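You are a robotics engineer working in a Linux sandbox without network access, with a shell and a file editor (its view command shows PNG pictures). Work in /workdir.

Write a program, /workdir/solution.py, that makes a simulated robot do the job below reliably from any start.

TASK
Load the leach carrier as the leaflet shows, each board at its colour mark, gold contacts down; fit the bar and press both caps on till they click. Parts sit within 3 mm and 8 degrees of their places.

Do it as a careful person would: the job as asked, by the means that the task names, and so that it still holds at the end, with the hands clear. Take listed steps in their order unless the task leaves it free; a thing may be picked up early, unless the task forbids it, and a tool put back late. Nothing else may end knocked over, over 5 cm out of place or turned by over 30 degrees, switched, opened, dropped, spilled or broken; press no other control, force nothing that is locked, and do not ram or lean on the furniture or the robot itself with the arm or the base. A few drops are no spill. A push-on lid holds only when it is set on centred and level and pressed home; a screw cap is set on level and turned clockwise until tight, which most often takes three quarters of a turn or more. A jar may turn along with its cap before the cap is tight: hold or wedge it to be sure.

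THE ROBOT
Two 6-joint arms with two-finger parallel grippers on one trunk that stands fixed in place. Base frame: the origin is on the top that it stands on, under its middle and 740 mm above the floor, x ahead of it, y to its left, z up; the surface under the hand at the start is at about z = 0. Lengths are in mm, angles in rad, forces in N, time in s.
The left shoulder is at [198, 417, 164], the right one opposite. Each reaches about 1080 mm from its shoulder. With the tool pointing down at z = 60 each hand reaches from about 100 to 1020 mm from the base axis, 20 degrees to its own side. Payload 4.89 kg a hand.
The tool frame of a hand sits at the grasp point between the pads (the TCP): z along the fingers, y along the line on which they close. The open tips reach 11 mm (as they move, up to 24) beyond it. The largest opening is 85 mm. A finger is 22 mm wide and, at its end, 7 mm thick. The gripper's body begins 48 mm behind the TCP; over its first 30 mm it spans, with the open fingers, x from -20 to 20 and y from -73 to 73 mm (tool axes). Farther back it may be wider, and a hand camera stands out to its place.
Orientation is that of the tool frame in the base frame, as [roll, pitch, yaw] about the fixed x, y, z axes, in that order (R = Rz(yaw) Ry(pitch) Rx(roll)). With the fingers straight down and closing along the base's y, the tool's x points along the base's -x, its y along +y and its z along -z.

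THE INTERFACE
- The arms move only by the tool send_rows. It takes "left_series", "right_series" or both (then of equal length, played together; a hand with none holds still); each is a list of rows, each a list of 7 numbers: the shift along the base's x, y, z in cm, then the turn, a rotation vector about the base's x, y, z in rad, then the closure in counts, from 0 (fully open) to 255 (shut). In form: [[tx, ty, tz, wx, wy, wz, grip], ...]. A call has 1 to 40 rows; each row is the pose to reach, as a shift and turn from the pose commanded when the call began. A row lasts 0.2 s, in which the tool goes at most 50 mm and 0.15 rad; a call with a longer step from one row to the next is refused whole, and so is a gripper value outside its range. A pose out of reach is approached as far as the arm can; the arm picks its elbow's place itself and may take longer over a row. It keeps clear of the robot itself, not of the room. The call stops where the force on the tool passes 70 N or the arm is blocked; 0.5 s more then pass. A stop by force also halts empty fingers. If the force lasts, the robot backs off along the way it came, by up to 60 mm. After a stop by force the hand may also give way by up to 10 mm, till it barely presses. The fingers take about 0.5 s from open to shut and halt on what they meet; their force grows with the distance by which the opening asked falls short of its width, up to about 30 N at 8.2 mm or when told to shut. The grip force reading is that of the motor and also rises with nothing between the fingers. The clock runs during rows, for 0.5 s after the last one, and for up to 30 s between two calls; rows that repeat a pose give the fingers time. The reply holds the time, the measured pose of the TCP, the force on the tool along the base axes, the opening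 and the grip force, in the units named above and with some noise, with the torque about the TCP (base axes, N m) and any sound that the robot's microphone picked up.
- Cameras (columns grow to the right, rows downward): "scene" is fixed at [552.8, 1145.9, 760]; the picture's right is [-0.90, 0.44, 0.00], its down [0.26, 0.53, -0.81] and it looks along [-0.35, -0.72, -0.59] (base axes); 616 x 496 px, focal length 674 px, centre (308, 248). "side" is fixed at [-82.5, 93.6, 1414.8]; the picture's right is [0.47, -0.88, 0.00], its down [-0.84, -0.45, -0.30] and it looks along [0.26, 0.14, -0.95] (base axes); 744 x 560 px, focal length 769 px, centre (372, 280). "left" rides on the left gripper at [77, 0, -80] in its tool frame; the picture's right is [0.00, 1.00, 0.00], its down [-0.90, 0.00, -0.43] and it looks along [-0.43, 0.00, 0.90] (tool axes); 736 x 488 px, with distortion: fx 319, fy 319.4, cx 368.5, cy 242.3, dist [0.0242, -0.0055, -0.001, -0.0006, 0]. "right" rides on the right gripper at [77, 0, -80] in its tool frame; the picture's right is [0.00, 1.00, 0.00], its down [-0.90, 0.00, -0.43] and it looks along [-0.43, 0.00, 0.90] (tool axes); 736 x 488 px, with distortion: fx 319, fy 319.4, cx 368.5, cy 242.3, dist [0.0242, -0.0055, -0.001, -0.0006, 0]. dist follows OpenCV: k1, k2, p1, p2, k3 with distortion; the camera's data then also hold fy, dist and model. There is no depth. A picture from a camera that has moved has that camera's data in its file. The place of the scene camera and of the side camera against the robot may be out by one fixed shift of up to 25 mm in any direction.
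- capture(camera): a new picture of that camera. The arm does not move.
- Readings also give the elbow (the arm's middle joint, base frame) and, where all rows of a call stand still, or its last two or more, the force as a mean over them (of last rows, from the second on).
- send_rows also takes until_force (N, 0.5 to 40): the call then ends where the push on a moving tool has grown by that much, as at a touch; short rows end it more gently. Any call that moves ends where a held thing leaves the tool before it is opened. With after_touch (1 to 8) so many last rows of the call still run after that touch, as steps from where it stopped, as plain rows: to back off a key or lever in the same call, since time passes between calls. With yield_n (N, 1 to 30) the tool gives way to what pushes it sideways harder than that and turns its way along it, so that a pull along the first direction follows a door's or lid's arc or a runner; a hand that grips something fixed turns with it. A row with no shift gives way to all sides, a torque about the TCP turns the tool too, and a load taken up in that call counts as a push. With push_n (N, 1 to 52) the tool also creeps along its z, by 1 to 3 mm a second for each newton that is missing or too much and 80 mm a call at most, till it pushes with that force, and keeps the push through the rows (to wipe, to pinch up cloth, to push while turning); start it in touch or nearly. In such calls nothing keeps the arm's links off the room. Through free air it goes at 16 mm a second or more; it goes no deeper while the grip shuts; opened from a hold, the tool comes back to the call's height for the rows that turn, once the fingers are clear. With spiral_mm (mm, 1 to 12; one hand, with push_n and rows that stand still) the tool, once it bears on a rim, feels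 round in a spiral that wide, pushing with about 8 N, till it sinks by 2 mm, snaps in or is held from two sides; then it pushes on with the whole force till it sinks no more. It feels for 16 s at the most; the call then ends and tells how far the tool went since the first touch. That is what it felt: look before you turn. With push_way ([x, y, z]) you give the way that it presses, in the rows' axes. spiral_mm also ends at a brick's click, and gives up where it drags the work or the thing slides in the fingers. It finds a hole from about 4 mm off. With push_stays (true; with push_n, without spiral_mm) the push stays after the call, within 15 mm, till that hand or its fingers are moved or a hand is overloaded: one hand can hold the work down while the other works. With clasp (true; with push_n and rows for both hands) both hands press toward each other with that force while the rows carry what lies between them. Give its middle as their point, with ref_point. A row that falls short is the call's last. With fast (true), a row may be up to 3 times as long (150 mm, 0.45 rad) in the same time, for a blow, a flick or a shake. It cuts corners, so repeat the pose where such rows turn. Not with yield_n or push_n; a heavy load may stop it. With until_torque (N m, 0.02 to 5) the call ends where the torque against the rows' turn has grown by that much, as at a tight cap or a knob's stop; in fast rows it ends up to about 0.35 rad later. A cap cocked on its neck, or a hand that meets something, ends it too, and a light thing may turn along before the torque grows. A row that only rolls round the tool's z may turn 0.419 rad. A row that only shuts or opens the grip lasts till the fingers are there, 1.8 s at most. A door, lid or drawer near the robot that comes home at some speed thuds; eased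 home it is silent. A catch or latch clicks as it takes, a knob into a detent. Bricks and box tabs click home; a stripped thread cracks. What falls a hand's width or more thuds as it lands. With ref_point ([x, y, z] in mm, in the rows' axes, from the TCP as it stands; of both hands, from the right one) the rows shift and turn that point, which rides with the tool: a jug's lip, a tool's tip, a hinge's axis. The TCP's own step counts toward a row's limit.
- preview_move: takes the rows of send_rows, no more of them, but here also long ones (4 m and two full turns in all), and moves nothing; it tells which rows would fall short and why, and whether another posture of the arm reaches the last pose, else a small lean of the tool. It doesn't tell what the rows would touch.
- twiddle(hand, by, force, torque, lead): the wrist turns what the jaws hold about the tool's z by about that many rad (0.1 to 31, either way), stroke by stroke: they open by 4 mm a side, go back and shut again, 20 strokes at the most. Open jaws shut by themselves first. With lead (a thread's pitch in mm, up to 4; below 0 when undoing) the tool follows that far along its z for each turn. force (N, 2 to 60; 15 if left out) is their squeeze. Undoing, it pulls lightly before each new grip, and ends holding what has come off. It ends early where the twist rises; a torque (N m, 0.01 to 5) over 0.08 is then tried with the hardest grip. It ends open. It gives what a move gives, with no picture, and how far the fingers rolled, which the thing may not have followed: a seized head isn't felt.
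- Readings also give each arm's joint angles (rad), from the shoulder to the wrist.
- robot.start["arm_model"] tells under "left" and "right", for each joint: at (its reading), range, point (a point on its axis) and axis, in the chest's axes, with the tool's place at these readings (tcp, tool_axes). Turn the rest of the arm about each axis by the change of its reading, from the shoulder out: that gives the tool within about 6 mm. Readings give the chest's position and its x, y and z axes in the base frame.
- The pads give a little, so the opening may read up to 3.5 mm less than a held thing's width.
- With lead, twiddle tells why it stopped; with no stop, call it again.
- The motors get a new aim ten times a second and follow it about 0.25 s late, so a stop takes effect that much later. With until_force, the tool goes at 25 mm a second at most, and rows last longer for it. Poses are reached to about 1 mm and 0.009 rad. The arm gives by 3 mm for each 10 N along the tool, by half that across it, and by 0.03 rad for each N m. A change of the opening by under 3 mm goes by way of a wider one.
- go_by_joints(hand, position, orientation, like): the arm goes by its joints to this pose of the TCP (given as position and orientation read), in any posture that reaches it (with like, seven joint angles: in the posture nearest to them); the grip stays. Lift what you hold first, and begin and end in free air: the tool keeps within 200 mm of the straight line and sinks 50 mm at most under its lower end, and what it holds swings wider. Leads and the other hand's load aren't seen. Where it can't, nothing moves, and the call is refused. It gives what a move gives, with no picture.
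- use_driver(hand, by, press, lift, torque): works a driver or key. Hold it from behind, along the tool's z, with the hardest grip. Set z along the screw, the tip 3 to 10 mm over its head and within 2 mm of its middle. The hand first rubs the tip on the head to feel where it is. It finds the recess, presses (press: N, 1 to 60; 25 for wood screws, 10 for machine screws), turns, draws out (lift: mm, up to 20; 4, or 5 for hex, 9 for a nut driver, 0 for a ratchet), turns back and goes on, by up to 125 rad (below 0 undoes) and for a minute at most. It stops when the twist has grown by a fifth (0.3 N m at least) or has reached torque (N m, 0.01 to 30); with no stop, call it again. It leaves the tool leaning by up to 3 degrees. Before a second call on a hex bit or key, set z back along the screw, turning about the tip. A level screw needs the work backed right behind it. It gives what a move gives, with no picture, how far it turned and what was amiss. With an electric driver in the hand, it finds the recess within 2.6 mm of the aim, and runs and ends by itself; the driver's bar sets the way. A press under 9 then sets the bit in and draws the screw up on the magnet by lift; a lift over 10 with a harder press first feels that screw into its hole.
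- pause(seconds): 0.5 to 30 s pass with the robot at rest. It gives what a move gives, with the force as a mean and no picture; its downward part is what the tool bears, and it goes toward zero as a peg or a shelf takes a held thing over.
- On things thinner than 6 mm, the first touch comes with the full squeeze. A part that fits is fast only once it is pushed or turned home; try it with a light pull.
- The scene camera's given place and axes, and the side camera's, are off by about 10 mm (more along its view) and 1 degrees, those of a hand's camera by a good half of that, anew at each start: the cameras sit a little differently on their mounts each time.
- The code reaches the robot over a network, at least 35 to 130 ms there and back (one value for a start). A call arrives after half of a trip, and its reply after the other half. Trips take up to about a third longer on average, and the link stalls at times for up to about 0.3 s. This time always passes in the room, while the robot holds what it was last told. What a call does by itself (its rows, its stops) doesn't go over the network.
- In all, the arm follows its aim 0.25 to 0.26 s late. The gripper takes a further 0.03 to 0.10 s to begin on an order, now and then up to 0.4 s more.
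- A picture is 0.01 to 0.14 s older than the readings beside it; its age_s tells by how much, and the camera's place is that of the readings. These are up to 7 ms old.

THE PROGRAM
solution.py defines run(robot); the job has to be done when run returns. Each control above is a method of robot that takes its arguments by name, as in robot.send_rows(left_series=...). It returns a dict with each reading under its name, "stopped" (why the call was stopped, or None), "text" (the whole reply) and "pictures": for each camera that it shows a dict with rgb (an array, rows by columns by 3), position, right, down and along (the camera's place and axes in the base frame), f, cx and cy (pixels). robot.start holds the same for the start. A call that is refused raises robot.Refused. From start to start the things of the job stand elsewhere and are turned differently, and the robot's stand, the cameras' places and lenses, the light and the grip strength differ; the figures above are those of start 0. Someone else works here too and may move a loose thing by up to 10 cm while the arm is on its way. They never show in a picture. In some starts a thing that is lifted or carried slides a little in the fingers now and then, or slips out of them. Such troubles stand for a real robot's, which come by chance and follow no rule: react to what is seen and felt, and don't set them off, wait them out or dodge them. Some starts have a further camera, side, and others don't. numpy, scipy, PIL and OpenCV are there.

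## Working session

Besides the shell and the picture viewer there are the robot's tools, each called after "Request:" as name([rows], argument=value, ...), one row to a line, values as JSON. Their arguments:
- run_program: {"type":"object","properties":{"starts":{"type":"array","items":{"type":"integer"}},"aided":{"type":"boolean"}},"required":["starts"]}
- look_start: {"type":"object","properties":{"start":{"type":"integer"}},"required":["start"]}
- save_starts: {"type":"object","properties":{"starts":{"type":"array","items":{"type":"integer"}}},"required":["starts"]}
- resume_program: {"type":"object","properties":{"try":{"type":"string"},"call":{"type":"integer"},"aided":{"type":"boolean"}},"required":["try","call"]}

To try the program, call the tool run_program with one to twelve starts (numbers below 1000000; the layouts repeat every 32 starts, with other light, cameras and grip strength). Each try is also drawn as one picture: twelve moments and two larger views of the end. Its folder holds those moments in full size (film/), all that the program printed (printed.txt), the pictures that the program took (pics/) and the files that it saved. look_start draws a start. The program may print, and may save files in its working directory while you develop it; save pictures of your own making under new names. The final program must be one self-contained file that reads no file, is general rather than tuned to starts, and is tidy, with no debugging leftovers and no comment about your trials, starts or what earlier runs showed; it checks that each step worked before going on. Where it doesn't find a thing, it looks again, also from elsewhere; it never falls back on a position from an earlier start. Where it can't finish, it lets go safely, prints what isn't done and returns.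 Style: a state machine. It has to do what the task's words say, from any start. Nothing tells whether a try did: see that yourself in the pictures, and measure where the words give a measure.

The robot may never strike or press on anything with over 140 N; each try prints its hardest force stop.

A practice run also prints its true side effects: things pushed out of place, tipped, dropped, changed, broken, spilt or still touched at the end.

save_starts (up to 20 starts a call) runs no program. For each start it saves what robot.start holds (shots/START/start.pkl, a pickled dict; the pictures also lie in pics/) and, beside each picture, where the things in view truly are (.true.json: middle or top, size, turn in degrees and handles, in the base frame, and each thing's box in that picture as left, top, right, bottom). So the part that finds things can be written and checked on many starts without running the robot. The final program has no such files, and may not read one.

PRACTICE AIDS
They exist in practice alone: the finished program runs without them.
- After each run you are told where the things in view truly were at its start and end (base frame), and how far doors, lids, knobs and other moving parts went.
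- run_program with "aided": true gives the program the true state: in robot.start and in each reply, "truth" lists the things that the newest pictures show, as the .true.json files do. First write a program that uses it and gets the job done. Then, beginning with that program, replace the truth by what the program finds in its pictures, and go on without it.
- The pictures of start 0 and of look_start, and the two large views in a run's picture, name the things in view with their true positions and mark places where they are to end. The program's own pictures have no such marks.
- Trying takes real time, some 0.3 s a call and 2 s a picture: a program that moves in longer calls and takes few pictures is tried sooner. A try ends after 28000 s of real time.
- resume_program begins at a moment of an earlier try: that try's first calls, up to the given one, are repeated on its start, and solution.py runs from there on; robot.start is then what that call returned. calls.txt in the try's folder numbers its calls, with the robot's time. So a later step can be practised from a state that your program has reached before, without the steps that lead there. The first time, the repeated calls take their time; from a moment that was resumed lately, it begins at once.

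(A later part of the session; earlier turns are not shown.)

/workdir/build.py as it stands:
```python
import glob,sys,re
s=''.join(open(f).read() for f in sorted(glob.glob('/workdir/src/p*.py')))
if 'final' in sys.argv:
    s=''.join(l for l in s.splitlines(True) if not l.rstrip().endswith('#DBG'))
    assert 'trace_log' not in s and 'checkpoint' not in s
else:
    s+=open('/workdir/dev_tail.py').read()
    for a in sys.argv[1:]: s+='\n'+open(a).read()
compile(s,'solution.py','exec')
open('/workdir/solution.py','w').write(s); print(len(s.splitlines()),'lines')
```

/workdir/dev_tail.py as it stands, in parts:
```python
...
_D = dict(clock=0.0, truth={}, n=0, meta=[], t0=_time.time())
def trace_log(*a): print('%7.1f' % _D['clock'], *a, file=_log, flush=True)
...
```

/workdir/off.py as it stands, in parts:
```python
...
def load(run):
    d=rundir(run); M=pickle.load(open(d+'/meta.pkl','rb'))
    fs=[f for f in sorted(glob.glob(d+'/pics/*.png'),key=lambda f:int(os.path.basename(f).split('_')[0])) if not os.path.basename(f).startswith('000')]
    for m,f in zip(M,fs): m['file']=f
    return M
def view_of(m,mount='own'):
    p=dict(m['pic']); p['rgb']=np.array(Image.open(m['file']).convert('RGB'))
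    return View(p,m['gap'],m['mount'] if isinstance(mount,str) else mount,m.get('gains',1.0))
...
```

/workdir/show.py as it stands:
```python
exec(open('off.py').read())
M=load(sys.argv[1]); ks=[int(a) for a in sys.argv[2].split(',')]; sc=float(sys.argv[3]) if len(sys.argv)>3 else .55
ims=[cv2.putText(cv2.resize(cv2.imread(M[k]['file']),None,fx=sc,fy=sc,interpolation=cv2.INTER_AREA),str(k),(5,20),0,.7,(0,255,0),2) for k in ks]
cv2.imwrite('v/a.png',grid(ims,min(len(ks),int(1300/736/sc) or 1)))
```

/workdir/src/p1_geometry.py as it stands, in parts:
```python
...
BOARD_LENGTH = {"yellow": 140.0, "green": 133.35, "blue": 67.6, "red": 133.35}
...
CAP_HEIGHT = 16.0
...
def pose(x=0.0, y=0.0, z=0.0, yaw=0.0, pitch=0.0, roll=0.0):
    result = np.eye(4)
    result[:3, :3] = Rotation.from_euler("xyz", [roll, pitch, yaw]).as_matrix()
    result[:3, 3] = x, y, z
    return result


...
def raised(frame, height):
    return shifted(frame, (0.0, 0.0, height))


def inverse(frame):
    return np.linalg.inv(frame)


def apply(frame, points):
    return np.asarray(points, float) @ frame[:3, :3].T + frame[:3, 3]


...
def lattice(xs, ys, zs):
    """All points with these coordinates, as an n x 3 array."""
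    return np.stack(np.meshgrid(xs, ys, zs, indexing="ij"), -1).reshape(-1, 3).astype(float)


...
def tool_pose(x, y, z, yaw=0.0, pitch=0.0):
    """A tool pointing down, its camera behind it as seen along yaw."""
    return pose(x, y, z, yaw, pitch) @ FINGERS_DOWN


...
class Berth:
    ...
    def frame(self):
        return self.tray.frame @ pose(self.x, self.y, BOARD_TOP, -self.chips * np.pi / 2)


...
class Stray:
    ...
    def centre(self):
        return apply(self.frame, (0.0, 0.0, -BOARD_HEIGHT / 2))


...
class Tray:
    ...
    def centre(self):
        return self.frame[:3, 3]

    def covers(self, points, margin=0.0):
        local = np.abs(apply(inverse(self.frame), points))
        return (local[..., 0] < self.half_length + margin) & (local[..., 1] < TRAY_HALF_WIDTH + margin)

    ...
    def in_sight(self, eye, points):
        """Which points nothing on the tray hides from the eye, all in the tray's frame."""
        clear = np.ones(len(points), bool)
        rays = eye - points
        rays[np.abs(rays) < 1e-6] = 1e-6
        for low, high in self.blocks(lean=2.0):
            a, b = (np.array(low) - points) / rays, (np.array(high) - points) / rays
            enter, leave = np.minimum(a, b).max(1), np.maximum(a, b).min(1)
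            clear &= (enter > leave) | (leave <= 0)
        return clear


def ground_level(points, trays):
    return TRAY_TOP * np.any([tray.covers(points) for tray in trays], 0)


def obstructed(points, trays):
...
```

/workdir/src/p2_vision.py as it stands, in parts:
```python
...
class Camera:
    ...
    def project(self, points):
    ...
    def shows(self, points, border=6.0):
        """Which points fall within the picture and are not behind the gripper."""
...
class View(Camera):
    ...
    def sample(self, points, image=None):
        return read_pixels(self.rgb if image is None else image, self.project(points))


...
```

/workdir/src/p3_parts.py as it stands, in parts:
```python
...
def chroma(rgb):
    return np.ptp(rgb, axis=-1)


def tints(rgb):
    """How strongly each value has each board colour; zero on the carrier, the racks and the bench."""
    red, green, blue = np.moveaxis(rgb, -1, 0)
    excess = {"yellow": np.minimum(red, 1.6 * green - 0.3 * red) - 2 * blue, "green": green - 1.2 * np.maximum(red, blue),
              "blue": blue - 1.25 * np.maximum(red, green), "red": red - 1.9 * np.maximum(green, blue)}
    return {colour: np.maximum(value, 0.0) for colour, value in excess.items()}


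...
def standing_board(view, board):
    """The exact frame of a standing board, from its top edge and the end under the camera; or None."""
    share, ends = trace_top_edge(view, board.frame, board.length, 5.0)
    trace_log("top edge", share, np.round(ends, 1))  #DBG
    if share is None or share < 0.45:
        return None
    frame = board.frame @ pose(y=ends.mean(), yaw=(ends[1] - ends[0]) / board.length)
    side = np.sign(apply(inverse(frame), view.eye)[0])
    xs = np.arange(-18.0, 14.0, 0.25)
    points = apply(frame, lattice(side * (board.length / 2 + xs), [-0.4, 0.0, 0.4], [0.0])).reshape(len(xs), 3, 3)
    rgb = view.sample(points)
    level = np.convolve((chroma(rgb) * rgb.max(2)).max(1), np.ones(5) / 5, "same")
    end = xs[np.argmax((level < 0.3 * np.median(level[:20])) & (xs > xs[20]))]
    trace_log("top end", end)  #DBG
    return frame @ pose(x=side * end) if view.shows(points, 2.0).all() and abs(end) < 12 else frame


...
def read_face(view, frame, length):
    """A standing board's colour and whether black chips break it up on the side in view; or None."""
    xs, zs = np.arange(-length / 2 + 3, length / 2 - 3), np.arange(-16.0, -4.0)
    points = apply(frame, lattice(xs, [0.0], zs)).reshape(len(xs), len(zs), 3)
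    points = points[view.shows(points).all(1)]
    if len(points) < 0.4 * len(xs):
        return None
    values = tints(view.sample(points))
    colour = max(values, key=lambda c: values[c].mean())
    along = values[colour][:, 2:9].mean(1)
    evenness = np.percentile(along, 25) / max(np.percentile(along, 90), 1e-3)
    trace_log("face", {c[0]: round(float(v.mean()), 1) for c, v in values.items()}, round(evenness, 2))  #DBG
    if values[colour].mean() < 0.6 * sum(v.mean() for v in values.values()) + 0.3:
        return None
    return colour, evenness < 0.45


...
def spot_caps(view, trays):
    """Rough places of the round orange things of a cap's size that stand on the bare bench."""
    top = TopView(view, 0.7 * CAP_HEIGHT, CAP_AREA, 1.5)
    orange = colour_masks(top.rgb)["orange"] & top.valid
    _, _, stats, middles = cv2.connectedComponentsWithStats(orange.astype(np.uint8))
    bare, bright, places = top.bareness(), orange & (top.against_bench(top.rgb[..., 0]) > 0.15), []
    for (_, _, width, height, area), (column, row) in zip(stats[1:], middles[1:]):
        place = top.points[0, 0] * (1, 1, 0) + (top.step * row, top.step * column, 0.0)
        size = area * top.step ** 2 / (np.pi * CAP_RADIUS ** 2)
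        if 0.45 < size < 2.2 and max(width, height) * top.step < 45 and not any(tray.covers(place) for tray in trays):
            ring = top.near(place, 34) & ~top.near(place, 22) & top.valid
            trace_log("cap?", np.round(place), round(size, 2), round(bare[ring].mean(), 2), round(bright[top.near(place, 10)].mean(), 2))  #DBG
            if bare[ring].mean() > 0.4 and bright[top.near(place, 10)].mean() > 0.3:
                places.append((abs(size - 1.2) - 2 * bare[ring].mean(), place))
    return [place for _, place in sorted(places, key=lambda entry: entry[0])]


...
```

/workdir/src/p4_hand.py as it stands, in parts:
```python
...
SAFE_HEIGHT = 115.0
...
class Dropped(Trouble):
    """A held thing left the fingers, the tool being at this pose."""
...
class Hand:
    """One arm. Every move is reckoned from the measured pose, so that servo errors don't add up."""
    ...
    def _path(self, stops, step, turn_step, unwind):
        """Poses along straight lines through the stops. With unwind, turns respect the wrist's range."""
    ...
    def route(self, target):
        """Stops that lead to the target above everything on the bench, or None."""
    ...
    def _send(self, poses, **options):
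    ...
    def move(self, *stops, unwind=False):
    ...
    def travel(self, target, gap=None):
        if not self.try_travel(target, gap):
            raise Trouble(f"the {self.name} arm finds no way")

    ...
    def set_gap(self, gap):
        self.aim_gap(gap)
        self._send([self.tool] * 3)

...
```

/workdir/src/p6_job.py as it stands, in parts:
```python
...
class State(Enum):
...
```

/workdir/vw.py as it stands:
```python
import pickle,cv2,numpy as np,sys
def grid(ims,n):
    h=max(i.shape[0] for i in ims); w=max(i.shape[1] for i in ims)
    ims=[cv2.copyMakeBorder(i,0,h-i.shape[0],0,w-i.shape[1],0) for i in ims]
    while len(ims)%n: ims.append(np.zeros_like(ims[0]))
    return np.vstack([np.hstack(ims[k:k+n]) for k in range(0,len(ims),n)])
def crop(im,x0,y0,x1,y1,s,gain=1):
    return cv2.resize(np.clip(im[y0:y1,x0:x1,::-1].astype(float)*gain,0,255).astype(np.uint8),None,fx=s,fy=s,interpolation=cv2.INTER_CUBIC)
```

Request:
run_program(starts=[2,6,11,12], aided=true)

```text
start 2: the program ran to its end; ended at 707 s after 485 calls; force stops 0; side effects: none; picture: runs/022_start2/film.png
truly, at the start (base frame, mm): leach carrier middle [317.0, 129.0, 29.0], turned -90.0 degrees; green desktop board middle [314.0, 415.0, 23.0], turned 3.0 degrees; green desktop board middle [319.0, 327.0, 23.0], turned 3.0 degrees; green desktop board middle [421.0, -94.0, 23.0], turned 14.0 degrees; yellow divider middle [318.0, 349.0, 23.0], turned 3.0 degrees; blue laptop board middle [280.0, 391.0, 23.0], turned 3.0 degrees; blue laptop board middle [352.0, 395.0, 23.0], turned 3.0 degrees; blue laptop board middle [380.0, -81.0, 23.0], turned 14.0 degrees; blue laptop board middle [450.0, -64.0, 23.0], turned 14.0 degrees; blue laptop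 board middle [401.0, -166.0, 23.0], turned 14.0 degrees; blue laptop board middle [471.0, -149.0, 23.0], turned 14.0 degrees; yellow divider middle [426.0, -115.0, 23.0], turned 14.0 degrees; red desktop board middle [313.0, 437.0, 23.0], turned 3.0 degrees; red desktop board middle [317.0, 371.0, 23.0], turned 3.0 degrees; red desktop board middle [431.0, -136.0, 23.0], turned 14.0 degrees; grey clamp bar middle [469.0, 143.0, 24.0], turned -77.0 degrees
truly, at the end (base frame, mm): leach carrier middle [316.0, 130.0, 29.0], turned -90.0 degrees; green desktop board middle [316.0, 210.0, 23.0], turned 0.0 degrees; green desktop board middle [316.0, 190.0, 23.0], turned 0.0 degrees; green desktop board middle [316.0, 230.0, 23.0], turned 0.0 degrees; yellow divider middle [316.0, 89.0, 23.0], turned 180.0 degrees; blue laptop board middle [280.0, 150.0, 23.0], turned 0.0 degrees; blue laptop board middle [351.0, 149.0, 23.0], turned 0.0 degrees; blue laptop board middle [352.0, 130.0, 23.0], turned -1.0 degrees; blue laptop board middle [351.0, 110.0, 23.0], turned 0.0 degrees; blue laptop board middle [279.0, 110.0, 23.0], turned 180.0 degrees; blue laptop board middle [280.0, 130.0, 23.0], turned 180.0 degrees; yellow divider middle [317.0, 169.0, 23.0], turned 0.0 degrees; red desktop board middle [315.0, 69.0, 23.0], turned 0.0 degrees; red desktop board middle [315.0, 49.0, 23.0], turned 0.0 degrees; red desktop board middle [316.0, 30.0, 23.0], turned 0.0 degrees; grey clamp bar middle [316.0, 130.0, 63.0], turned -90.0 degrees
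The carrier is loaded and closed.
calls 485 pics 66 real 458

start 6: the program ran to its end; ended at 803 s after 528 calls; force stops 0; side effects: none; picture: runs/022_start6/film.png
truly, at the start (base frame, mm): leach carrier middle [342.0, 127.0, 29.0], turned -91.0 degrees; green desktop board middle [283.0, 428.0, 23.0], turned -13.0 degrees; green desktop board middle [264.0, 343.0, 23.0], turned -13.0 degrees; green desktop board middle [303.0, -124.0, 23.0], turned 11.0 degrees; yellow divider middle [268.0, 364.0, 23.0], turned -13.0 degrees; blue laptop board middle [243.0, 415.0, 23.0], turned -13.0 degrees; blue laptop board middle [313.0, 399.0, 23.0], turned -13.0 degrees; blue laptop board middle [263.0, -109.0, 23.0], turned 11.0 degrees; blue laptop board middle [334.0, -96.0, 23.0], turned 11.0 degrees; blue laptop board middle [280.0, -196.0, 23.0], turned 11.0 degrees; blue laptop board middle [350.0, -182.0, 23.0], turned 11.0 degrees; yellow divider middle [307.0, -146.0, 23.0], turned 11.0 degrees; red desktop board middle [288.0, 450.0, 23.0], turned -13.0 degrees; red desktop board middle [273.0, 386.0, 23.0], turned -13.0 degrees; red desktop board middle [311.0, -167.0, 23.0], turned 11.0 degrees; grey clamp bar middle [491.0, 317.0, 24.0], turned -92.0 degrees
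truly, at the end (base frame, mm): leach carrier middle [343.0, 127.0, 29.0], turned -91.0 degrees; green desktop board middle [345.0, 208.0, 23.0], turned -1.0 degrees; green desktop board middle [345.0, 187.0, 23.0], turned -1.0 degrees; green desktop board middle [344.0, 227.0, 23.0], turned -1.0 degrees; yellow divider middle [344.0, 167.0, 23.0], turned 179.0 degrees; blue laptop board middle [307.0, 128.0, 23.0], turned -1.0 degrees; blue laptop board middle [307.0, 148.0, 23.0], turned -1.0 degrees; blue laptop board middle [378.0, 127.0, 23.0], turned -1.0 degrees; blue laptop board middle [378.0, 107.0, 23.0], turned -1.0 degrees; blue laptop board middle [380.0, 146.0, 23.0], turned 179.0 degrees; blue laptop board middle [305.0, 108.0, 23.0], turned 179.0 degrees; yellow divider middle [342.0, 87.0, 23.0], turned -1.0 degrees; red desktop board middle [340.0, 28.0, 23.0], turned -1.0 degrees; red desktop board middle [341.0, 48.0, 23.0], turned -1.0 degrees; red desktop board middle [341.0, 67.0, 23.0], turned -1.0 degrees; grey clamp bar middle [343.0, 127.0, 63.0], turned 89.0 degrees
The carrier is loaded and closed.
calls 528 pics 66 real 510

start 11: the program ran to its end; ended at 702 s after 475 calls; force stops 0; side effects: none; picture: runs/022_start11/film.png
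truly, at the start (base frame, mm): leach carrier middle [227.0, 126.0, 29.0], turned -166.0 degrees; green desktop board middle [324.0, 374.0, 23.0], turned 2.0 degrees; green desktop board middle [327.0, 286.0, 23.0], turned 2.0 degrees; green desktop board middle [241.0, -100.0, 23.0], turned -24.0 degrees; yellow divider middle [326.0, 308.0, 23.0], turned 2.0 degrees; blue laptop board middle [288.0, 351.0, 23.0], turned 2.0 degrees; blue laptop board middle [360.0, 353.0, 23.0], turned 2.0 degrees; blue laptop board middle [217.0, -66.0, 23.0], turned -24.0 degrees; blue laptop board middle [283.0, -94.0, 23.0], turned -24.0 degrees; blue laptop board middle [182.0, -146.0, 23.0], turned -24.0 degrees; blue laptop board middle [248.0, -175.0, 23.0], turned -24.0 degrees; yellow divider middle [232.0, -120.0, 23.0], turned -24.0 degrees; red desktop board middle [323.0, 396.0, 23.0], turned 2.0 degrees; red desktop board middle [325.0, 330.0, 23.0], turned 2.0 degrees; red desktop board middle [224.0, -140.0, 23.0], turned -24.0 degrees; grey clamp bar middle [460.0, 96.0, 24.0], turned -89.0 degrees
truly, at the end (base frame, mm): leach carrier middle [226.0, 126.0, 29.0], turned -166.0 degrees; green desktop board middle [285.0, 141.0, 23.0], turned -76.0 degrees; green desktop board middle [304.0, 145.0, 23.0], turned -76.0 degrees; green desktop board middle [323.0, 151.0, 23.0], turned -76.0 degrees; yellow divider middle [187.0, 116.0, 23.0], turned -76.0 degrees; blue laptop board middle [234.0, 92.0, 23.0], turned -76.0 degrees; blue laptop board middle [216.0, 87.0, 23.0], turned -76.0 degrees; blue laptop board middle [198.0, 157.0, 23.0], turned -76.0 degrees; blue laptop board middle [255.0, 96.0, 23.0], turned -76.0 degrees; blue laptop board middle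 [237.0, 167.0, 23.0], turned -76.0 degrees; blue laptop board middle [218.0, 162.0, 23.0], turned -76.0 degrees; yellow divider middle [265.0, 135.0, 23.0], turned -76.0 degrees; red desktop board middle [148.0, 107.0, 23.0], turned -76.0 degrees; red desktop board middle [168.0, 112.0, 23.0], turned -76.0 degrees; red desktop board middle [130.0, 102.0, 23.0], turned -76.0 degrees; grey clamp bar middle [226.0, 127.0, 63.0], turned 14.0 degrees
The carrier is loaded and closed.
calls 475 pics 66 real 453

start 12: the program ran to its end; ended at 925 s after 594 calls; force stops 0; side effects: none; picture: runs/022_start12/film.png
truly, at the start (base frame, mm): leach carrier middle [222.0, 119.0, 29.0], turned 2.0 degrees; green desktop board middle [268.0, 376.0, 23.0], turned -16.0 degrees; green desktop board middle [243.0, 291.0, 23.0], turned -16.0 degrees; green desktop board middle [287.0, -49.0, 23.0], turned -18.0 degrees; yellow divider middle [249.0, 312.0, 23.0], turned -16.0 degrees; blue laptop board middle [227.0, 365.0, 23.0], turned -16.0 degrees; blue laptop board middle [296.0, 344.0, 23.0], turned -16.0 degrees; blue laptop board middle [259.0, -17.0, 23.0], turned -18.0 degrees; blue laptop board middle [328.0, -40.0, 23.0], turned -18.0 degrees; blue laptop board middle [232.0, -101.0, 23.0], turned -18.0 degrees; blue laptop board middle [300.0, -123.0, 23.0], turned -18.0 degrees; yellow divider middle [280.0, -70.0, 23.0], turned -18.0 degrees; red desktop board middle [274.0, 397.0, 23.0], turned -16.0 degrees; red desktop board middle [255.0, 333.0, 23.0], turned -16.0 degrees; red desktop board middle [273.0, -91.0, 23.0], turned -18.0 degrees; grey clamp bar middle [423.0, 170.0, 24.0], turned -90.0 degrees
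truly, at the end (base frame, mm): leach carrier middle [222.0, 119.0, 29.0], turned 2.0 degrees; green desktop board middle [163.0, 117.0, 23.0], turned 92.0 degrees; green desktop board middle [141.0, 115.0, 23.0], turned 92.0 degrees; green desktop board middle [122.0, 115.0, 23.0], turned 92.0 degrees; yellow divider middle [182.0, 117.0, 23.0], turned -88.0 degrees; blue laptop board middle [244.0, 83.0, 23.0], turned 92.0 degrees; blue laptop board middle [223.0, 82.0, 23.0], turned 92.0 degrees; blue laptop board middle [220.0, 155.0, 23.0], turned 92.0 degrees; blue laptop board middle [201.0, 153.0, 23.0], turned 92.0 degrees; blue laptop board middle [203.0, 82.0, 23.0], turned 92.0 degrees; blue laptop board middle [240.0, 156.0, 23.0], turned 92.0 degrees; yellow divider middle [262.0, 120.0, 23.0], turned -88.0 degrees; red desktop board middle [302.0, 121.0, 23.0], turned 92.0 degrees; red desktop board middle [282.0, 122.0, 23.0], turned 92.0 degrees; red desktop board middle [321.0, 122.0, 23.0], turned 92.0 degrees; grey clamp bar middle [222.0, 118.0, 63.0], turned 2.0 degrees
INSERT_BOARD: a part slipped out of the fingers
PICK_CAP: a cap is not where it was
PICK_CAP: a cap is not where it was
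PICK_CAP: a cap is not where it was
PICK_CAP: a cap is not where it was
PICK_CAP: a cap is not where it was
PICK_CAP: a cap is not where it was
PICK_CAP: a cap is not where it was
PICK_CAP: a cap is not where it was
PICK_CAP: a cap is not where it was
PICK_CAP: a cap is not where it was
PICK_CAP: a cap is not where it was
PICK_CAP: a cap is not where it was
Not done: a cap
calls 594 pics 91 real 590
```

```bash
cd /workdir && grep -n -E "TROUBLE|stray|cap\b|cap\?|CAP|LOWERED|heard|in place" runs/022_start12/log.txt | cut -c1-200 | sed -n 1,60p; grep -h -E "face|RACK" runs/022_start2/log.txt | cut -c1-200
```

```text
105:  133.1 in place (61, 1.0) 61
143:  165.8 in place (69, 1.0) 69
168:  191.6 TROUBLE INSERT_BOARD Dropped('a part slipped out of the fingers')
177:  203.9 stray [236.2 299.8  55. ] [  0.4   0.8 -88.9] 0.87 1.64
181:  211.2 #129 PIC 24 right ['pinch_stray', 'run']
210:  234.9 in place (66, 1.0) 66
256:  281.5 in place (55, 1.0) 55
292:  312.5 in place (46, 0.9787234042553191) 47
330:  347.9 in place (6, 1.0) 6
386:  408.1 in place (11, 1.0) 11
441:  460.9 in place (16, 1.0) 16
483:  497.1 in place (10, 1.0) 10
523:  533.5 in place (4, 1.0) 4
562:  568.4 in place (54, 0.8709677419354839) 62
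601:  605.3 in place (43, 1.0) 43
640:  646.2 in place (48, 1.0) 48
680:  680.1 in place (46, 1.0) 46
721:  723.0 LOWERED 0.0 [ 0.73 -0.49  0.1 ] False
723:  723.0 in place (32, 1.0) 32
731:  732.0 == PICK_CAP after call 466
734:  736.2 cap? [ 491. -204.    0.] 1.66 0.83 1.0
735:  736.2 cap? [583. 375.   0.] 1.45 1.0 0.99
736:  736.2 cap? [ 592. -415.    0.] 1.05 0.42 0.0
737:  736.2 cap? [ 593. -376.    0.] 1.1 0.64 0.0
739:  742.0 #473 PIC 65 left ['pick_cap', 'run']
740:  742.0 cap [586.16 372.27   0.  ] 1.0
748:  750.8 == FIT_CAP after call 478
751:  754.3 #482 PIC 66 left ['fit_cap', 'run']
770:  769.8 #491  mv l 15 [350.6, 123.1, 74.9] F [0.1, -0.3, -1.6] [-0.02, -0.03, 0.07] gap 21.6 {'until_force': 10.0} stopped in row 15 (left hand): the force on the tool changed by as much as was as
772:  769.8 LOWERED 0.0 [0.28 0.26 0.6 ] True
773:  769.8 CAP [0.28 0.26 0.6 ] True
775:  771.2 == PRESS_CAP after call 492
781:  778.1 == PICK_CAP after call 496
784:  782.5 cap? [366. 117.   0.] 1.53 0.92 1.0
785:  782.5 cap? [ 491. -204.    0.] 1.64 0.83 1.0
786:  782.5 cap? [ 592. -417.    0.] 0.88 0.44 0.0
788:  788.0 #503 PIC 68 left ['pick_cap', 'run']
789:  788.0 cap [342.78  95.47   0.  ] 1.98
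790:  788.0 TROUBLE PICK_CAP Trouble('a cap is not where it was')
791:  788.0 == PICK_CAP after call 503
795:  793.9 cap? [366. 117.   0.] 1.39 0.92 1.0
796:  793.9 cap? [ 492. -205.    0.] 1.63 0.83 1.0
797:  793.9 cap? [ 592. -414.    0.] 0.87 0.41 0.0
799:  799.8 #511 PIC 70 left ['pick_cap', 'run']
800:  799.8 cap [342.87  92.55   0.  ] 2.0
801:  799.8 TROUBLE PICK_CAP Trouble('a cap is not where it was')
802:  799.8 == PICK_CAP after call 511
806:  805.7 cap? [366. 117.   0.] 1.5 0.92 1.0
807:  805.7 cap? [ 492. -205.    0.] 1.65 0.83 1.0
808:  805.7 cap? [ 593. -416.    0.] 0.95 0.42 0.0
810:  810.8 #519 PIC 72 left ['pick_cap', 'run']
811:  810.8 cap [342.9   94.19   0.  ] 2.0
812:  810.8 TROUBLE PICK_CAP Trouble('a cap is not where it was')
813:  810.8 == PICK_CAP after call 519
817:  816.8 cap? [366. 118.   0.] 1.46 0.92 1.0
818:  816.8 cap? [ 492. -205.    0.] 1.63 0.83 1.0
820:  822.2 #527 PIC 74 left ['pick_cap', 'run']
821:  822.2 cap [342.67  94.53   0.  ] 1.99
822:  822.2 TROUBLE PICK_CAP Trouble('a cap is not where it was')
823:  822.2 == PICK_CAP after call 527
   60.3 == READ_RACKS after call 32
   84.5 face {'y': 0.0, 'g': 0.0, 'b': 24.9, 'r': 0.0} 0.69
   84.5 face {'y': 0.0, 'g': 10.0, 'b': 0.0, 'r': 0.0} 0.76
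   84.5 face {'y': 34.4, 'g': 0.0, 'b': 0.0, 'r': 0.0} 0.72
   84.5 face {'y': 6.4, 'g': 0.0, 'b': 0.0, 'r': 18.3} 0.72
   84.5 face {'y': 0.0, 'g': 0.0, 'b': 9.2, 'r': 0.0} 0.21
   84.5 RACK [ 425.3 -114.7    0. ] -76.5 [('b', 1, True), ('b', 1, True), ('g', 1, True), ('y', 1, True), ('r', 1, True), ('b', -1, True), ('b', -1, True)]
   96.3 face {'y': 0.0, 'g': 0.0, 'b': 0.0, 'r': 12.9} 0.08
   96.3 face {'y': 0.0, 'g': 6.4, 'b': 0.0, 'r': 0.0} 0.11
   96.3 face {'y': 0.0, 'g': 0.0, 'b': 8.6, 'r': 0.0} 0.19
   96.3 face {'y': 0.0, 'g': 0.0, 'b': 0.0, 'r': 18.0} 0.22
   96.3 face {'y': 53.6, 'g': 0.0, 'b': 0.0, 'r': 0.0} 0.84
   96.3 face {'y': 0.0, 'g': 12.9, 'b': 0.0, 'r': 0.0} 0.36
   96.3 RACK [311.  382.2   0. ] -87.0 [('r', 1, True), ('g', 1, True), ('b', 1, True), ('b', 1, True), ('r', 1, True), ('y', -1, True), ('g', 1, True)]
```

```bash
cd /workdir && sed -n 160,200p runs/022_start12/log.txt | cut -c1-190; python3 show.py 22:12 20,21,22,23,24,68 .58
```

```text
  181.8 settled 2 [ 0.35  0.26 -0.1 ] [ 1.6 -2.   2. ]
  184.6 #111  mv r 11 [265.8, 375.4, 47.0] F [-0.5, -0.2, 0.1] [-0.03, -0.02, -0.01] gap 6.0 {'until_force': 6.0}  
  186.1 #112  mv r 3 [265.8, 375.4, 47.0] F [-0.1, 0.5, -1.1] [-0.02, 0.01, -0.01] gap 2.0   
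  187.7 #113  mv r 5 [265.2, 377.1, 115.8] F [0.0, 0.5, -0.9] [-0.03, -0.02, 0.0] gap 2.0   
  187.7 INHAND green [ 2  0 24] 0 z 77.0
  187.7 == INSERT_BOARD after call 113
  191.6 #115  mv r 22 [221.0, 267.0, 114.5] F [0.0, 0.3, 0.2] [0.0, -0.03, 0.01] gap 0.1  stopped in row 16 (right hand): the held thing left the tool; the commanded pose is now the measured
  191.6 INHAND green [-34   4  62] 0 z 38.0
  191.6 TROUBLE INSERT_BOARD Dropped('a part slipped out of the fingers')
  191.6 == CHOOSE_BOARD after call 115
  191.6 == FIND_STRAY after call 115
  193.7 #117  mv r 7 [231.7, 285.1, 146.2] F [0.0, -0.6, -0.9] [-0.02, -0.01, 0.03] gap 84.6   
  193.7 #118 PIC 21 right ['views', 'views_around']
  198.4 #120  mv r 19 [238.2, 253.8, 148.8] F [-0.6, -0.4, 0.9] [0.03, -0.01, -0.02] gap 84.6   
  198.4 #121 PIC 22 right ['views', 'views_around']
  203.9 #123  mv r 23 [200.0, 260.6, 150.1] F [0.6, 0.1, 0.8] [0.02, 0.01, 0.0] gap 84.6   
  203.9 #124 PIC 23 right ['views', 'views_around']
  203.9 stray [236.2 299.8  55. ] [  0.4   0.8 -88.9] 0.87 1.64
  203.9 == PINCH_STRAY after call 124
  203.9 PLAN right green [236. 300.] -> -60.0 0.0 cost 0.3 grasp [-0. -0.  8.] 0.0
  211.2 #128  mv r 15 [235.8, 298.3, 136.3] F [0.2, 0.0, -0.3] [-0.03, 0.0, -0.02] gap 29.5   
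  211.2 #129 PIC 24 right ['pinch_stray', 'run']
  211.2 top edge 1.0 [0.8 1.2]
  211.2 top end 2.75
  213.0 #130  mv r 4 [234.4, 293.9, 97.0] F [0.6, -0.1, 0.5] [0.0, 0.01, 0.01] gap 13.6   
  214.4 #131  mv r 4 [234.9, 297.8, 97.0] F [1.0, -0.4, -0.3] [-0.01, 0.0, -0.04] gap 13.6   
  214.4 settled 2 [ 1.31  0.14 -0.  ] [-2.8  0.7  4.6]
  217.2 #132  mv r 11 [234.9, 299.6, 75.3] F [-0.5, 0.5, 0.3] [-0.02, -0.01, 0.01] gap 13.6 {'until_force': 6.0}  
  218.6 #133  mv r 3 [235.0, 299.6, 75.3] F [-0.2, 0.4, 0.5] [0.01, -0.02, 0.03] gap 2.1   
  220.0 #134  mv r 4 [233.2, 299.3, 116.3] F [1.1, 0.2, -0.1] [-0.04, -0.03, -0.02] gap 2.1   
  220.0 INHAND green [ 2  0 22] 0 z 79.0
  220.0 == INSERT_BOARD after call 134
  225.1 #136  mv r 22 [165.0, 136.0, 114.8] F [0.3, -0.4, -0.9] [-0.01, 0.01, 0.01] gap 2.1   
  225.1 INHAND green [ 2  0 26] 0 z 73.0
  227.1 #137  mv r 7 [153.2, 114.5, 106.1] F [-0.5, -0.4, -0.5] [-0.01, 0.02, -0.01] gap 2.1   
  227.1 INHAND green [ 2  0 26] 0 z 65.0
  227.1 #138 PIC 25 right ['insert_board', 'run']
  227.1 fit [221.71 119.1 ] 2.23 [('rail', 81, 1.0), ('end', 32, 1.0), ('slot', 234, 0.96)]
  227.1 profile 34 34 33 31 29 29 35 41 42 59 58 64 37  8  7  5  4  5  4  3  2  2
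  227.1 end shift 0.8999999999996788
  229.0 #140  mv r 5 [161.7, 114.9, 104.9] F [-0.1, -0.1, 0.0] [-0.01, 0.0, -0.02] gap 2.1   
```

View /workdir/v/a.png

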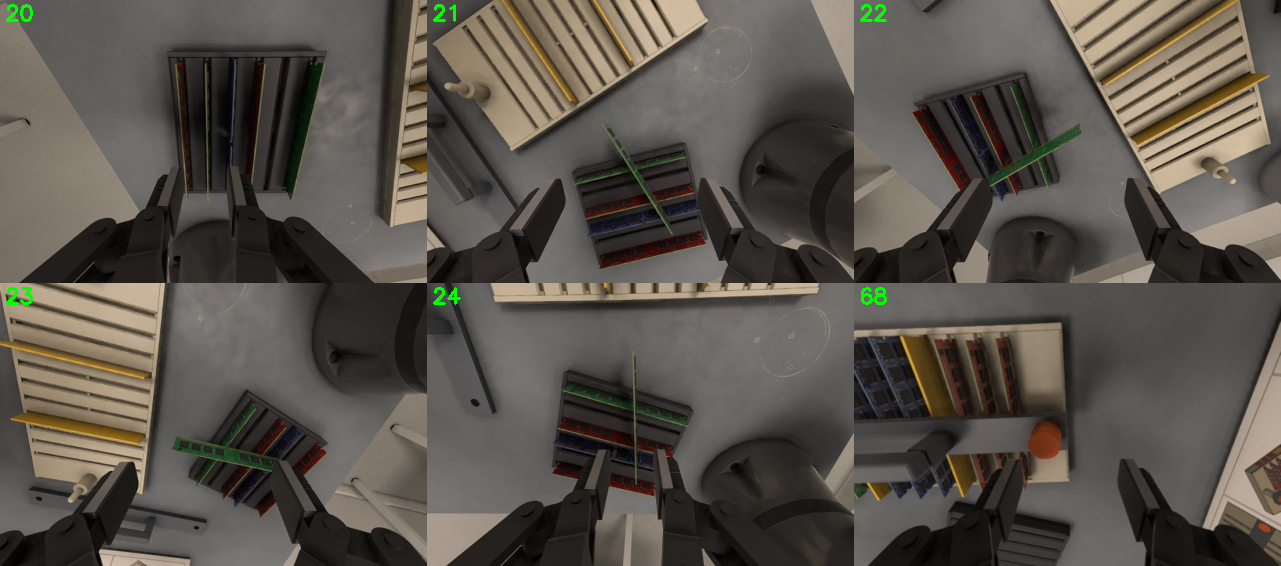

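```bash
cd /workdir && grep -n "add_rack" runs/022_start2/log.txt runs/022_start6/log.txt | cut -c1-120; python3 - <<'EOF'
exec(open('off.py').read())
ims=[]
for r in ('22:2','22:6'):
    M=load(r)
    for m in M:
        if 'add_rack' in m['by'] and m['by'][2]=='add_rack':
            im=cv2.imread(m['file'])[90:370,200:536]; ims.append(cv2.resize(np.clip(im*1.6,0,255).astype(np.uint8),None,fx=1.6,fy=1.6))
cv2.imwrite('v/a.png',grid(ims[:4],2))
EOF
```

```text
runs/022_start2/log.txt:51:   84.5 #45 PIC 11 left ['views', 'add_rack']
runs/022_start2/log.txt:64:   96.3 #52 PIC 13 left ['views', 'add_rack']
runs/022_start6/log.txt:53:   89.3 #47 PIC 11 left ['views', 'add_rack']
runs/022_start6/log.txt:66:  102.1 #54 PIC 13 left ['views', 'add_rack']
```

View /workdir/v/a.png

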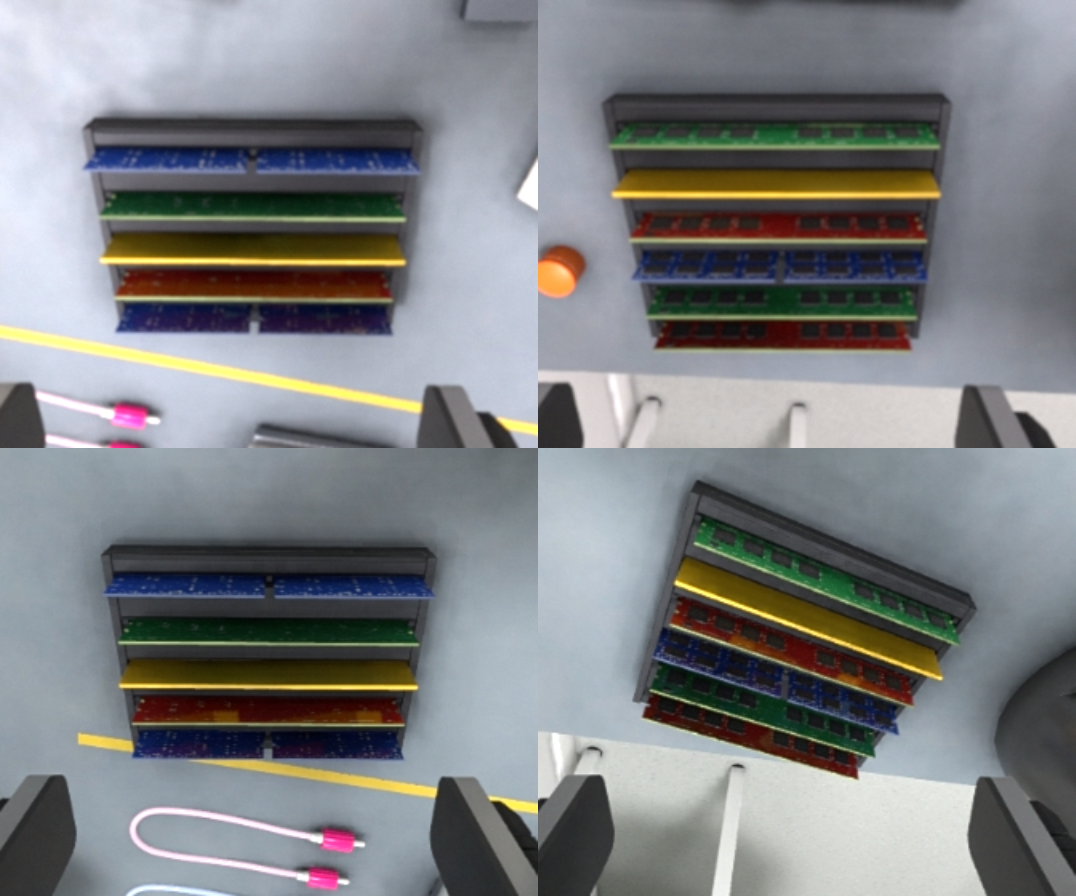

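```bash
cd /workdir && cat > t10.py <<'EOF'
exec(open('off.py').read())
import collections
res=collections.defaultdict(list)
for d in sorted(glob.glob('runs/019*')+glob.glob('runs/021*')+glob.glob('runs/022*')+glob.glob('runs/018*')+glob.glob('runs/017*')):
    r=d[5:8]+':'+d.split('start')[1]
    try: M=load(r)
    except Exception as e: continue
    for m in M:
        if len(m['by'])>2 and m['by'][2]=='add_rack' and m['truth']:
            v=view_of(m)
            rows={}
            for q in m['truth']:
                c=q['name'].split()[0]
                if c in('green','red','blue') and q['centre'][2]<30:
                    fr=pose(*q['centre'][:2],38,np.radians(q['yaw'])); L=BOARD_LENGTH[c]
                    e=apply(inverse(fr),v.eye)
                    if not (60<abs(e[1])<220 and abs(e[0])<110 and np.linalg.norm(v.project(fr[:3,3])-(368,242))<110): continue
                    xs, zs = np.arange(-L / 2 + 3, L / 2 - 3), np.arange(-16.0, -4.0)
                    pts=apply(fr,lattice(xs,[0.],zs)).reshape(len(xs),len(zs),3); pts=pts[v.shows(pts).all(1)]
                    if len(pts)<20: continue
                    rgb=v.sample(pts)
                    out=[]
                    for val in (tints(rgb)[c], chroma(rgb), chroma(rgb)/(rgb.max(2)+8)):
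                        a=val[:,2:9].mean(1); out.append(np.percentile(a,25)/max(np.percentile(a,90),1e-3))
                    res[c,e[1]<0].append(out)
for k,v in sorted(res.items()):
    v=np.array(v); print(k,len(v)); print(np.percentile(v,[0,5,50,95,100],axis=0).T.round(2))
EOF
OMP_NUM_THREADS=1 python3 t10.py
```

```text
('blue', False) 74
[[0.05 0.17 0.74 0.83 0.87]
 [0.5  0.56 0.78 0.89 0.9 ]
 [0.48 0.64 0.84 0.91 0.93]]
('blue', True) 46
[[0.01 0.07 0.25 0.39 0.43]
 [0.11 0.2  0.32 0.48 0.5 ]
 [0.17 0.3  0.44 0.59 0.65]]
('green', False) 23
[[0.47 0.51 0.74 0.84 0.85]
 [0.39 0.57 0.74 0.83 0.84]
 [0.73 0.78 0.9  0.94 0.94]]
('green', True) 36
[[0.   0.01 0.17 0.37 0.44]
 [0.09 0.15 0.31 0.49 0.52]
 [0.14 0.17 0.38 0.55 0.61]]
('red', False) 23
[[0.47 0.48 0.69 0.79 0.82]
 [0.62 0.63 0.82 0.91 0.92]
 [0.87 0.88 0.94 0.97 0.97]]
('red', True) 36
[[0.   0.   0.05 0.14 0.15]
 [0.07 0.18 0.31 0.41 0.43]
 [0.11 0.23 0.39 0.5  0.51]]
```

```bash
cd /workdir && python3 - <<'EOF'
p='src/p3_parts.py'; s=open(p).read()
s=s.replace('''    values = tints(view.sample(points))
    colour = max(values, key=lambda c: values[c].mean())
    along = values[colour][:, 2:9].mean(1)
''','''    rgb = view.sample(points)
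    values = tints(rgb)
    colour = max(values, key=lambda c: values[c].mean())
    along = (chroma(rgb) / (rgb.max(2) + 8))[:, 2:9].mean(1)
''').replace("return colour, evenness < 0.45","return colour, evenness < 0.62")
s=s.replace('''        if 0.45 < size < 2.2 and max(width, height) * top.step < 45 and not any(tray.covers(place) for tray in trays):
''','''        free = not any(tray.covers(place) or tray.hides(view.eye, place + (0, 0, 0.7 * CAP_HEIGHT)) for tray in trays)
        if free and 0.45 < size < 2.2 and max(width, height) * top.step < 45:
''')
open(p,'w').write(s)
p='src/p1_geometry.py'; s=open(p).read()
s=s.replace('''        return clear


def ground_level''','''        return clear

    def hides(self, eye, point):
        return not self.in_sight(apply(inverse(self.frame), eye), apply(inverse(self.frame), [point]))[0]


def ground_level''')
open(p,'w').write(s)
EOF
cat > e6.py <<'EOF'
# emulated drops (dev only): MODES cycles through kinds of drop for the first pick of each board
_rise=Hand.rise; _ck=checkpoint; _E=dict(k=0,state=None)
def tr(name=None):
    for q in _D['truth'] or []:
        if (q['tilt']>7 or (q['centre'][2] not in (23,24,29) and 'bar' not in q['name'])): trace_log('   T',q['name'][:6],q['centre'],q['yaw'],q['tilt'],q['foot_top_z'])
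def checkpoint(job,state):
    _E['job'],_E['state']=job,state
    if state.name.endswith('STRAY') and state is not State.FIND_STRAY: tr()
    _ck(job,state)
def rise(self,height=SAFE_HEIGHT):
    job=_E.get('job')
    if self.holding and _E['state'] is State.PICK_BOARD and job.visits[State.INSERT_BOARD]==0 and job.visits[State.FIND_STRAY]==0:
        rng=_E.setdefault('rng',np.random.default_rng(int(abs(job.carrier.centre[0]))+SEED))
        mode=MODES[_E['k']%len(MODES)]; _E['k']+=1
        src=job.transfer.source; T=self.tool; trace_log('EMULATE',mode,src.colour)
        if mode=='lean':
            nb=[b for b in src.tray.berths if b.filled and abs(abs(b.x-src.x)-22)<1 and abs(b.y-src.y)<40]
            s=np.sign(nb[rng.integers(len(nb))].x-src.x) if nb else rng.choice([-1,1])
            F=src.tray.frame@pose(src.x,0,16.5)
            self.move(raised(T,14)); self.move(raised(F@pose(pitch=0.3*s)@inverse(F)@raised(T,8.5),9.0))
        elif mode=='drop': self.move(raised(T,rng.uniform(25,70))@pose(0,rng.uniform(-4,4),0,0,0,rng.uniform(-.1,.1)))
        elif mode=='bench':
            _rise(self); self.travel(tool_pose(*(job.carrier.centre[:2]+(135,rng.uniform(-60,60))),115,rng.uniform(-1,1)))
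        elif mode=='carrier':
            _rise(self); self.travel(raised(job.transfer.target.frame@job.transfer.grasp,rng.uniform(40,65))@pose(0,rng.uniform(-10,10),0,rng.uniform(-.1,.1)))
        elif mode=='way':
            _rise(self); st=self.route(raised(job.transfer.target.frame@job.transfer.grasp,68)); P=self._path(st[1:],42,.13,True)
            n=int(rng.uniform(.15,.9)*len(P))+1
            self._send(P[:n][:38]); 
        if mode:
            self.set_gap(14); self.set_gap(0); raise Dropped(self.tool)
    _rise(self,height)
Hand.rise=rise
def resume(robot,job,state):
    return job,state
EOF
cat > m1.py <<'EOF'
MODES=['drop','lean','lean','bench','drop','lean','carrier',None,'way','lean','drop','carrier','way',None]; SEED=0
_D['cap']=450
EOF
python3 build.py e6.py m1.py
```

```text
2157 lines
```

Request:
run_program(starts=[2,11,12], aided=true)

```text
start 2: the program ran to its end; ended at 616 s after 350 calls; force stops 0; side effects: none; picture: runs/023_start2/film.png
truly, at the start (base frame, mm): leach carrier middle [317.0, 129.0, 29.0], turned -90.0 degrees; green desktop board middle [314.0, 415.0, 23.0], turned 3.0 degrees; green desktop board middle [319.0, 327.0, 23.0], turned 3.0 degrees; green desktop board middle [421.0, -94.0, 23.0], turned 14.0 degrees; yellow divider middle [318.0, 349.0, 23.0], turned 3.0 degrees; blue laptop board middle [280.0, 391.0, 23.0], turned 3.0 degrees; blue laptop board middle [352.0, 395.0, 23.0], turned 3.0 degrees; blue laptop board middle [380.0, -81.0, 23.0], turned 14.0 degrees; blue laptop board middle [450.0, -64.0, 23.0], turned 14.0 degrees; blue laptop board middle [401.0, -166.0, 23.0], turned 14.0 degrees; blue laptop board middle [471.0, -149.0, 23.0], turned 14.0 degrees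; yellow divider middle [426.0, -115.0, 23.0], turned 14.0 degrees; red desktop board middle [313.0, 437.0, 23.0], turned 3.0 degrees; red desktop board middle [317.0, 371.0, 23.0], turned 3.0 degrees; red desktop board middle [431.0, -136.0, 23.0], turned 14.0 degrees; grey clamp bar middle [469.0, 143.0, 24.0], turned -77.0 degrees
truly, at the end (base frame, mm): leach carrier middle [317.0, 129.0, 29.0], turned -90.0 degrees; green desktop board middle [315.0, 416.0, 23.0], turned 3.0 degrees; green desktop board middle [322.0, 328.0, 27.0], turned 3.0 degrees; green desktop board middle [421.0, -94.0, 23.0], turned 14.0 degrees; yellow divider middle [303.0, 348.0, 18.0], turned 4.0 degrees; blue laptop board middle [280.0, 392.0, 23.0], turned 3.0 degrees; blue laptop board middle [352.0, 396.0, 23.0], turned 3.0 degrees; blue laptop board middle [380.0, -81.0, 23.0], turned 14.0 degrees; blue laptop board middle [450.0, -64.0, 23.0], turned 14.0 degrees; blue laptop board middle [401.0, -166.0, 23.0], turned 14.0 degrees; blue laptop board middle [471.0, -149.0, 23.0], turned 14.0 degrees; yellow divider middle [426.0, -115.0, 23.0], turned 14.0 degrees; red desktop board middle [313.0, 438.0, 23.0], turned 3.0 degrees; red desktop board middle [317.0, 372.0, 23.0], turned 3.0 degrees; red desktop board middle [431.0, -136.0, 23.0], turned 14.0 degrees; grey clamp bar middle [469.0, 143.0, 24.0], turned -77.0 degrees
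PICK_BOARD: a part slipped out of the fingers
DRAG_STRAY: the fingertips missed a fallen board
DRAG_STRAY: the fingertips missed a fallen board
Not done: 2 yellow board(s), 3 green board(s), 6 blue board(s), 3 red board(s), the bar, a cap, a cap
calls 350 pics 59 real 406

start 11: the program ran to its end; ended at 779 s after 431 calls; force stops 0; side effects: none; picture: runs/023_start11/film.png
truly, at the start (base frame, mm): leach carrier middle [227.0, 126.0, 29.0], turned -166.0 degrees; green desktop board middle [324.0, 374.0, 23.0], turned 2.0 degrees; green desktop board middle [327.0, 286.0, 23.0], turned 2.0 degrees; green desktop board middle [241.0, -100.0, 23.0], turned -24.0 degrees; yellow divider middle [326.0, 308.0, 23.0], turned 2.0 degrees; blue laptop board middle [288.0, 351.0, 23.0], turned 2.0 degrees; blue laptop board middle [360.0, 353.0, 23.0], turned 2.0 degrees; blue laptop board middle [217.0, -66.0, 23.0], turned -24.0 degrees; blue laptop board middle [283.0, -94.0, 23.0], turned -24.0 degrees; blue laptop board middle [182.0, -146.0, 23.0], turned -24.0 degrees; blue laptop board middle [248.0, -175.0, 23.0], turned -24.0 degrees; yellow divider middle [232.0, -120.0, 23.0], turned -24.0 degrees; red desktop board middle [323.0, 396.0, 23.0], turned 2.0 degrees; red desktop board middle [325.0, 330.0, 23.0], turned 2.0 degrees; red desktop board middle [224.0, -140.0, 23.0], turned -24.0 degrees; grey clamp bar middle [460.0, 96.0, 24.0], turned -89.0 degrees
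truly, at the end (base frame, mm): leach carrier middle [226.0, 126.0, 29.0], turned -166.0 degrees; green desktop board middle [285.0, 140.0, 23.0], turned -76.0 degrees; green desktop board middle [378.0, 263.0, 1.0], turned 20.0 degrees; green desktop board middle [241.0, -100.0, 23.0], turned -23.0 degrees; yellow divider middle [187.0, 117.0, 23.0], turned -76.0 degrees; blue laptop board middle [285.0, 358.0, 23.0], turned 3.0 degrees; blue laptop board middle [357.0, 361.0, 23.0], turned 3.0 degrees; blue laptop board middle [217.0, -65.0, 23.0], turned -23.0 degrees; blue laptop board middle [283.0, -94.0, 23.0], turned -23.0 degrees; blue laptop board middle [182.0, -146.0, 23.0], turned -23.0 degrees; blue laptop board middle [248.0, -174.0, 23.0], turned -23.0 degrees; yellow divider middle [265.0, 136.0, 23.0], turned -76.0 degrees; red desktop board middle [318.0, 403.0, 23.0], turned 3.0 degrees; red desktop board middle [322.0, 337.0, 23.0], turned 3.0 degrees; red desktop board middle [224.0, -140.0, 23.0], turned -23.0 degrees; grey clamp bar middle [460.0, 116.0, 24.0], turned -91.0 degrees
PICK_BOARD: a part slipped out of the fingers
PICK_BOARD: a part slipped out of the fingers
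PICK_BOARD: a part slipped out of the fingers
PICK_BOARD: a part slipped out of the fingers
LIFT_STRAY: the left arm was stopped: stopped in row 3 (left hand): the held thing left the tool; the commanded pose is now the measured one
LIFT_STRAY: the fingers missed a part
LIFT_STRAY: the fingers missed a part
LIFT_STRAY: the fingers missed a part
LIFT_STRAY: the fingers missed a part
LIFT_STRAY: the fingers missed a part
LIFT_STRAY: the fingers missed a part
LIFT_STRAY: the fingers missed a part
Not done: 2 green board(s), 6 blue board(s), 3 red board(s), the bar, a cap, a cap
calls 431 pics 72 real 507

start 12: the program ran to its end; ended at 377 s after 295 calls; force stops 0; side effects: none; picture: runs/023_start12/film.png
truly, at the start (base frame, mm): leach carrier middle [222.0, 119.0, 29.0], turned 2.0 degrees; green desktop board middle [268.0, 376.0, 23.0], turned -16.0 degrees; green desktop board middle [243.0, 291.0, 23.0], turned -16.0 degrees; green desktop board middle [287.0, -49.0, 23.0], turned -18.0 degrees; yellow divider middle [249.0, 312.0, 23.0], turned -16.0 degrees; blue laptop board middle [227.0, 365.0, 23.0], turned -16.0 degrees; blue laptop board middle [296.0, 344.0, 23.0], turned -16.0 degrees; blue laptop board middle [259.0, -17.0, 23.0], turned -18.0 degrees; blue laptop board middle [328.0, -40.0, 23.0], turned -18.0 degrees; blue laptop board middle [232.0, -101.0, 23.0], turned -18.0 degrees; blue laptop board middle [300.0, -123.0, 23.0], turned -18.0 degrees; yellow divider middle [280.0, -70.0, 23.0], turned -18.0 degrees; red desktop board middle [274.0, 397.0, 23.0], turned -16.0 degrees; red desktop board middle [255.0, 333.0, 23.0], turned -16.0 degrees; red desktop board middle [273.0, -91.0, 23.0], turned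 -18.0 degrees; grey clamp bar middle [423.0, 170.0, 24.0], turned -90.0 degrees
truly, at the end (base frame, mm): leach carrier middle [222.0, 119.0, 29.0], turned 2.0 degrees; green desktop board middle [266.0, 371.0, 23.0], turned -17.0 degrees; green desktop board middle [240.0, 286.0, 23.0], turned -17.0 degrees; green desktop board middle [286.0, -52.0, 23.0], turned -18.0 degrees; yellow divider middle [182.0, 116.0, 23.0], turned -88.0 degrees; blue laptop board middle [225.0, 359.0, 23.0], turned -17.0 degrees; blue laptop board middle [294.0, 339.0, 23.0], turned -17.0 degrees; blue laptop board middle [259.0, -20.0, 23.0], turned -18.0 degrees; blue laptop board middle [327.0, -42.0, 23.0], turned -18.0 degrees; blue laptop board middle [231.0, -104.0, 23.0], turned -18.0 degrees; blue laptop board middle [299.0, -126.0, 23.0], turned -18.0 degrees; yellow divider middle [262.0, 121.0, 23.0], turned -88.0 degrees; red desktop board middle [273.0, 391.0, 23.0], turned -17.0 degrees; red desktop board middle [254.0, 328.0, 23.0], turned -17.0 degrees; red desktop board middle [272.0, -94.0, 23.0], turned -18.0 degrees; grey clamp bar middle [423.0, 170.0, 24.0], turned -90.0 degrees
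PICK_BOARD: a part slipped out of the fingers
FIND_STRAY: the right arm was stopped: stopped in row 1 (right hand): the held thing left the tool; the commanded pose is now the measured one
PICK_BOARD: a part slipped out of the fingers
PICK_BOARD: a part slipped out of the fingers
FIND_STRAY: the right arm finds no way
FIND_STRAY: the right arm finds no way
FIND_STRAY: the right arm finds no way
FIND_STRAY: the right arm finds no way
FIND_STRAY: the right arm finds no way
FIND_STRAY: the right arm finds no way
FIND_STRAY: the right arm finds no way
FIND_STRAY: the right arm finds no way
FIND_STRAY: the right arm finds no way
FIND_STRAY: the right arm finds no way
Not done: 3 green board(s), 6 blue board(s), 3 red board(s), the bar, a cap, a cap
calls 295 pics 35 real 243
```

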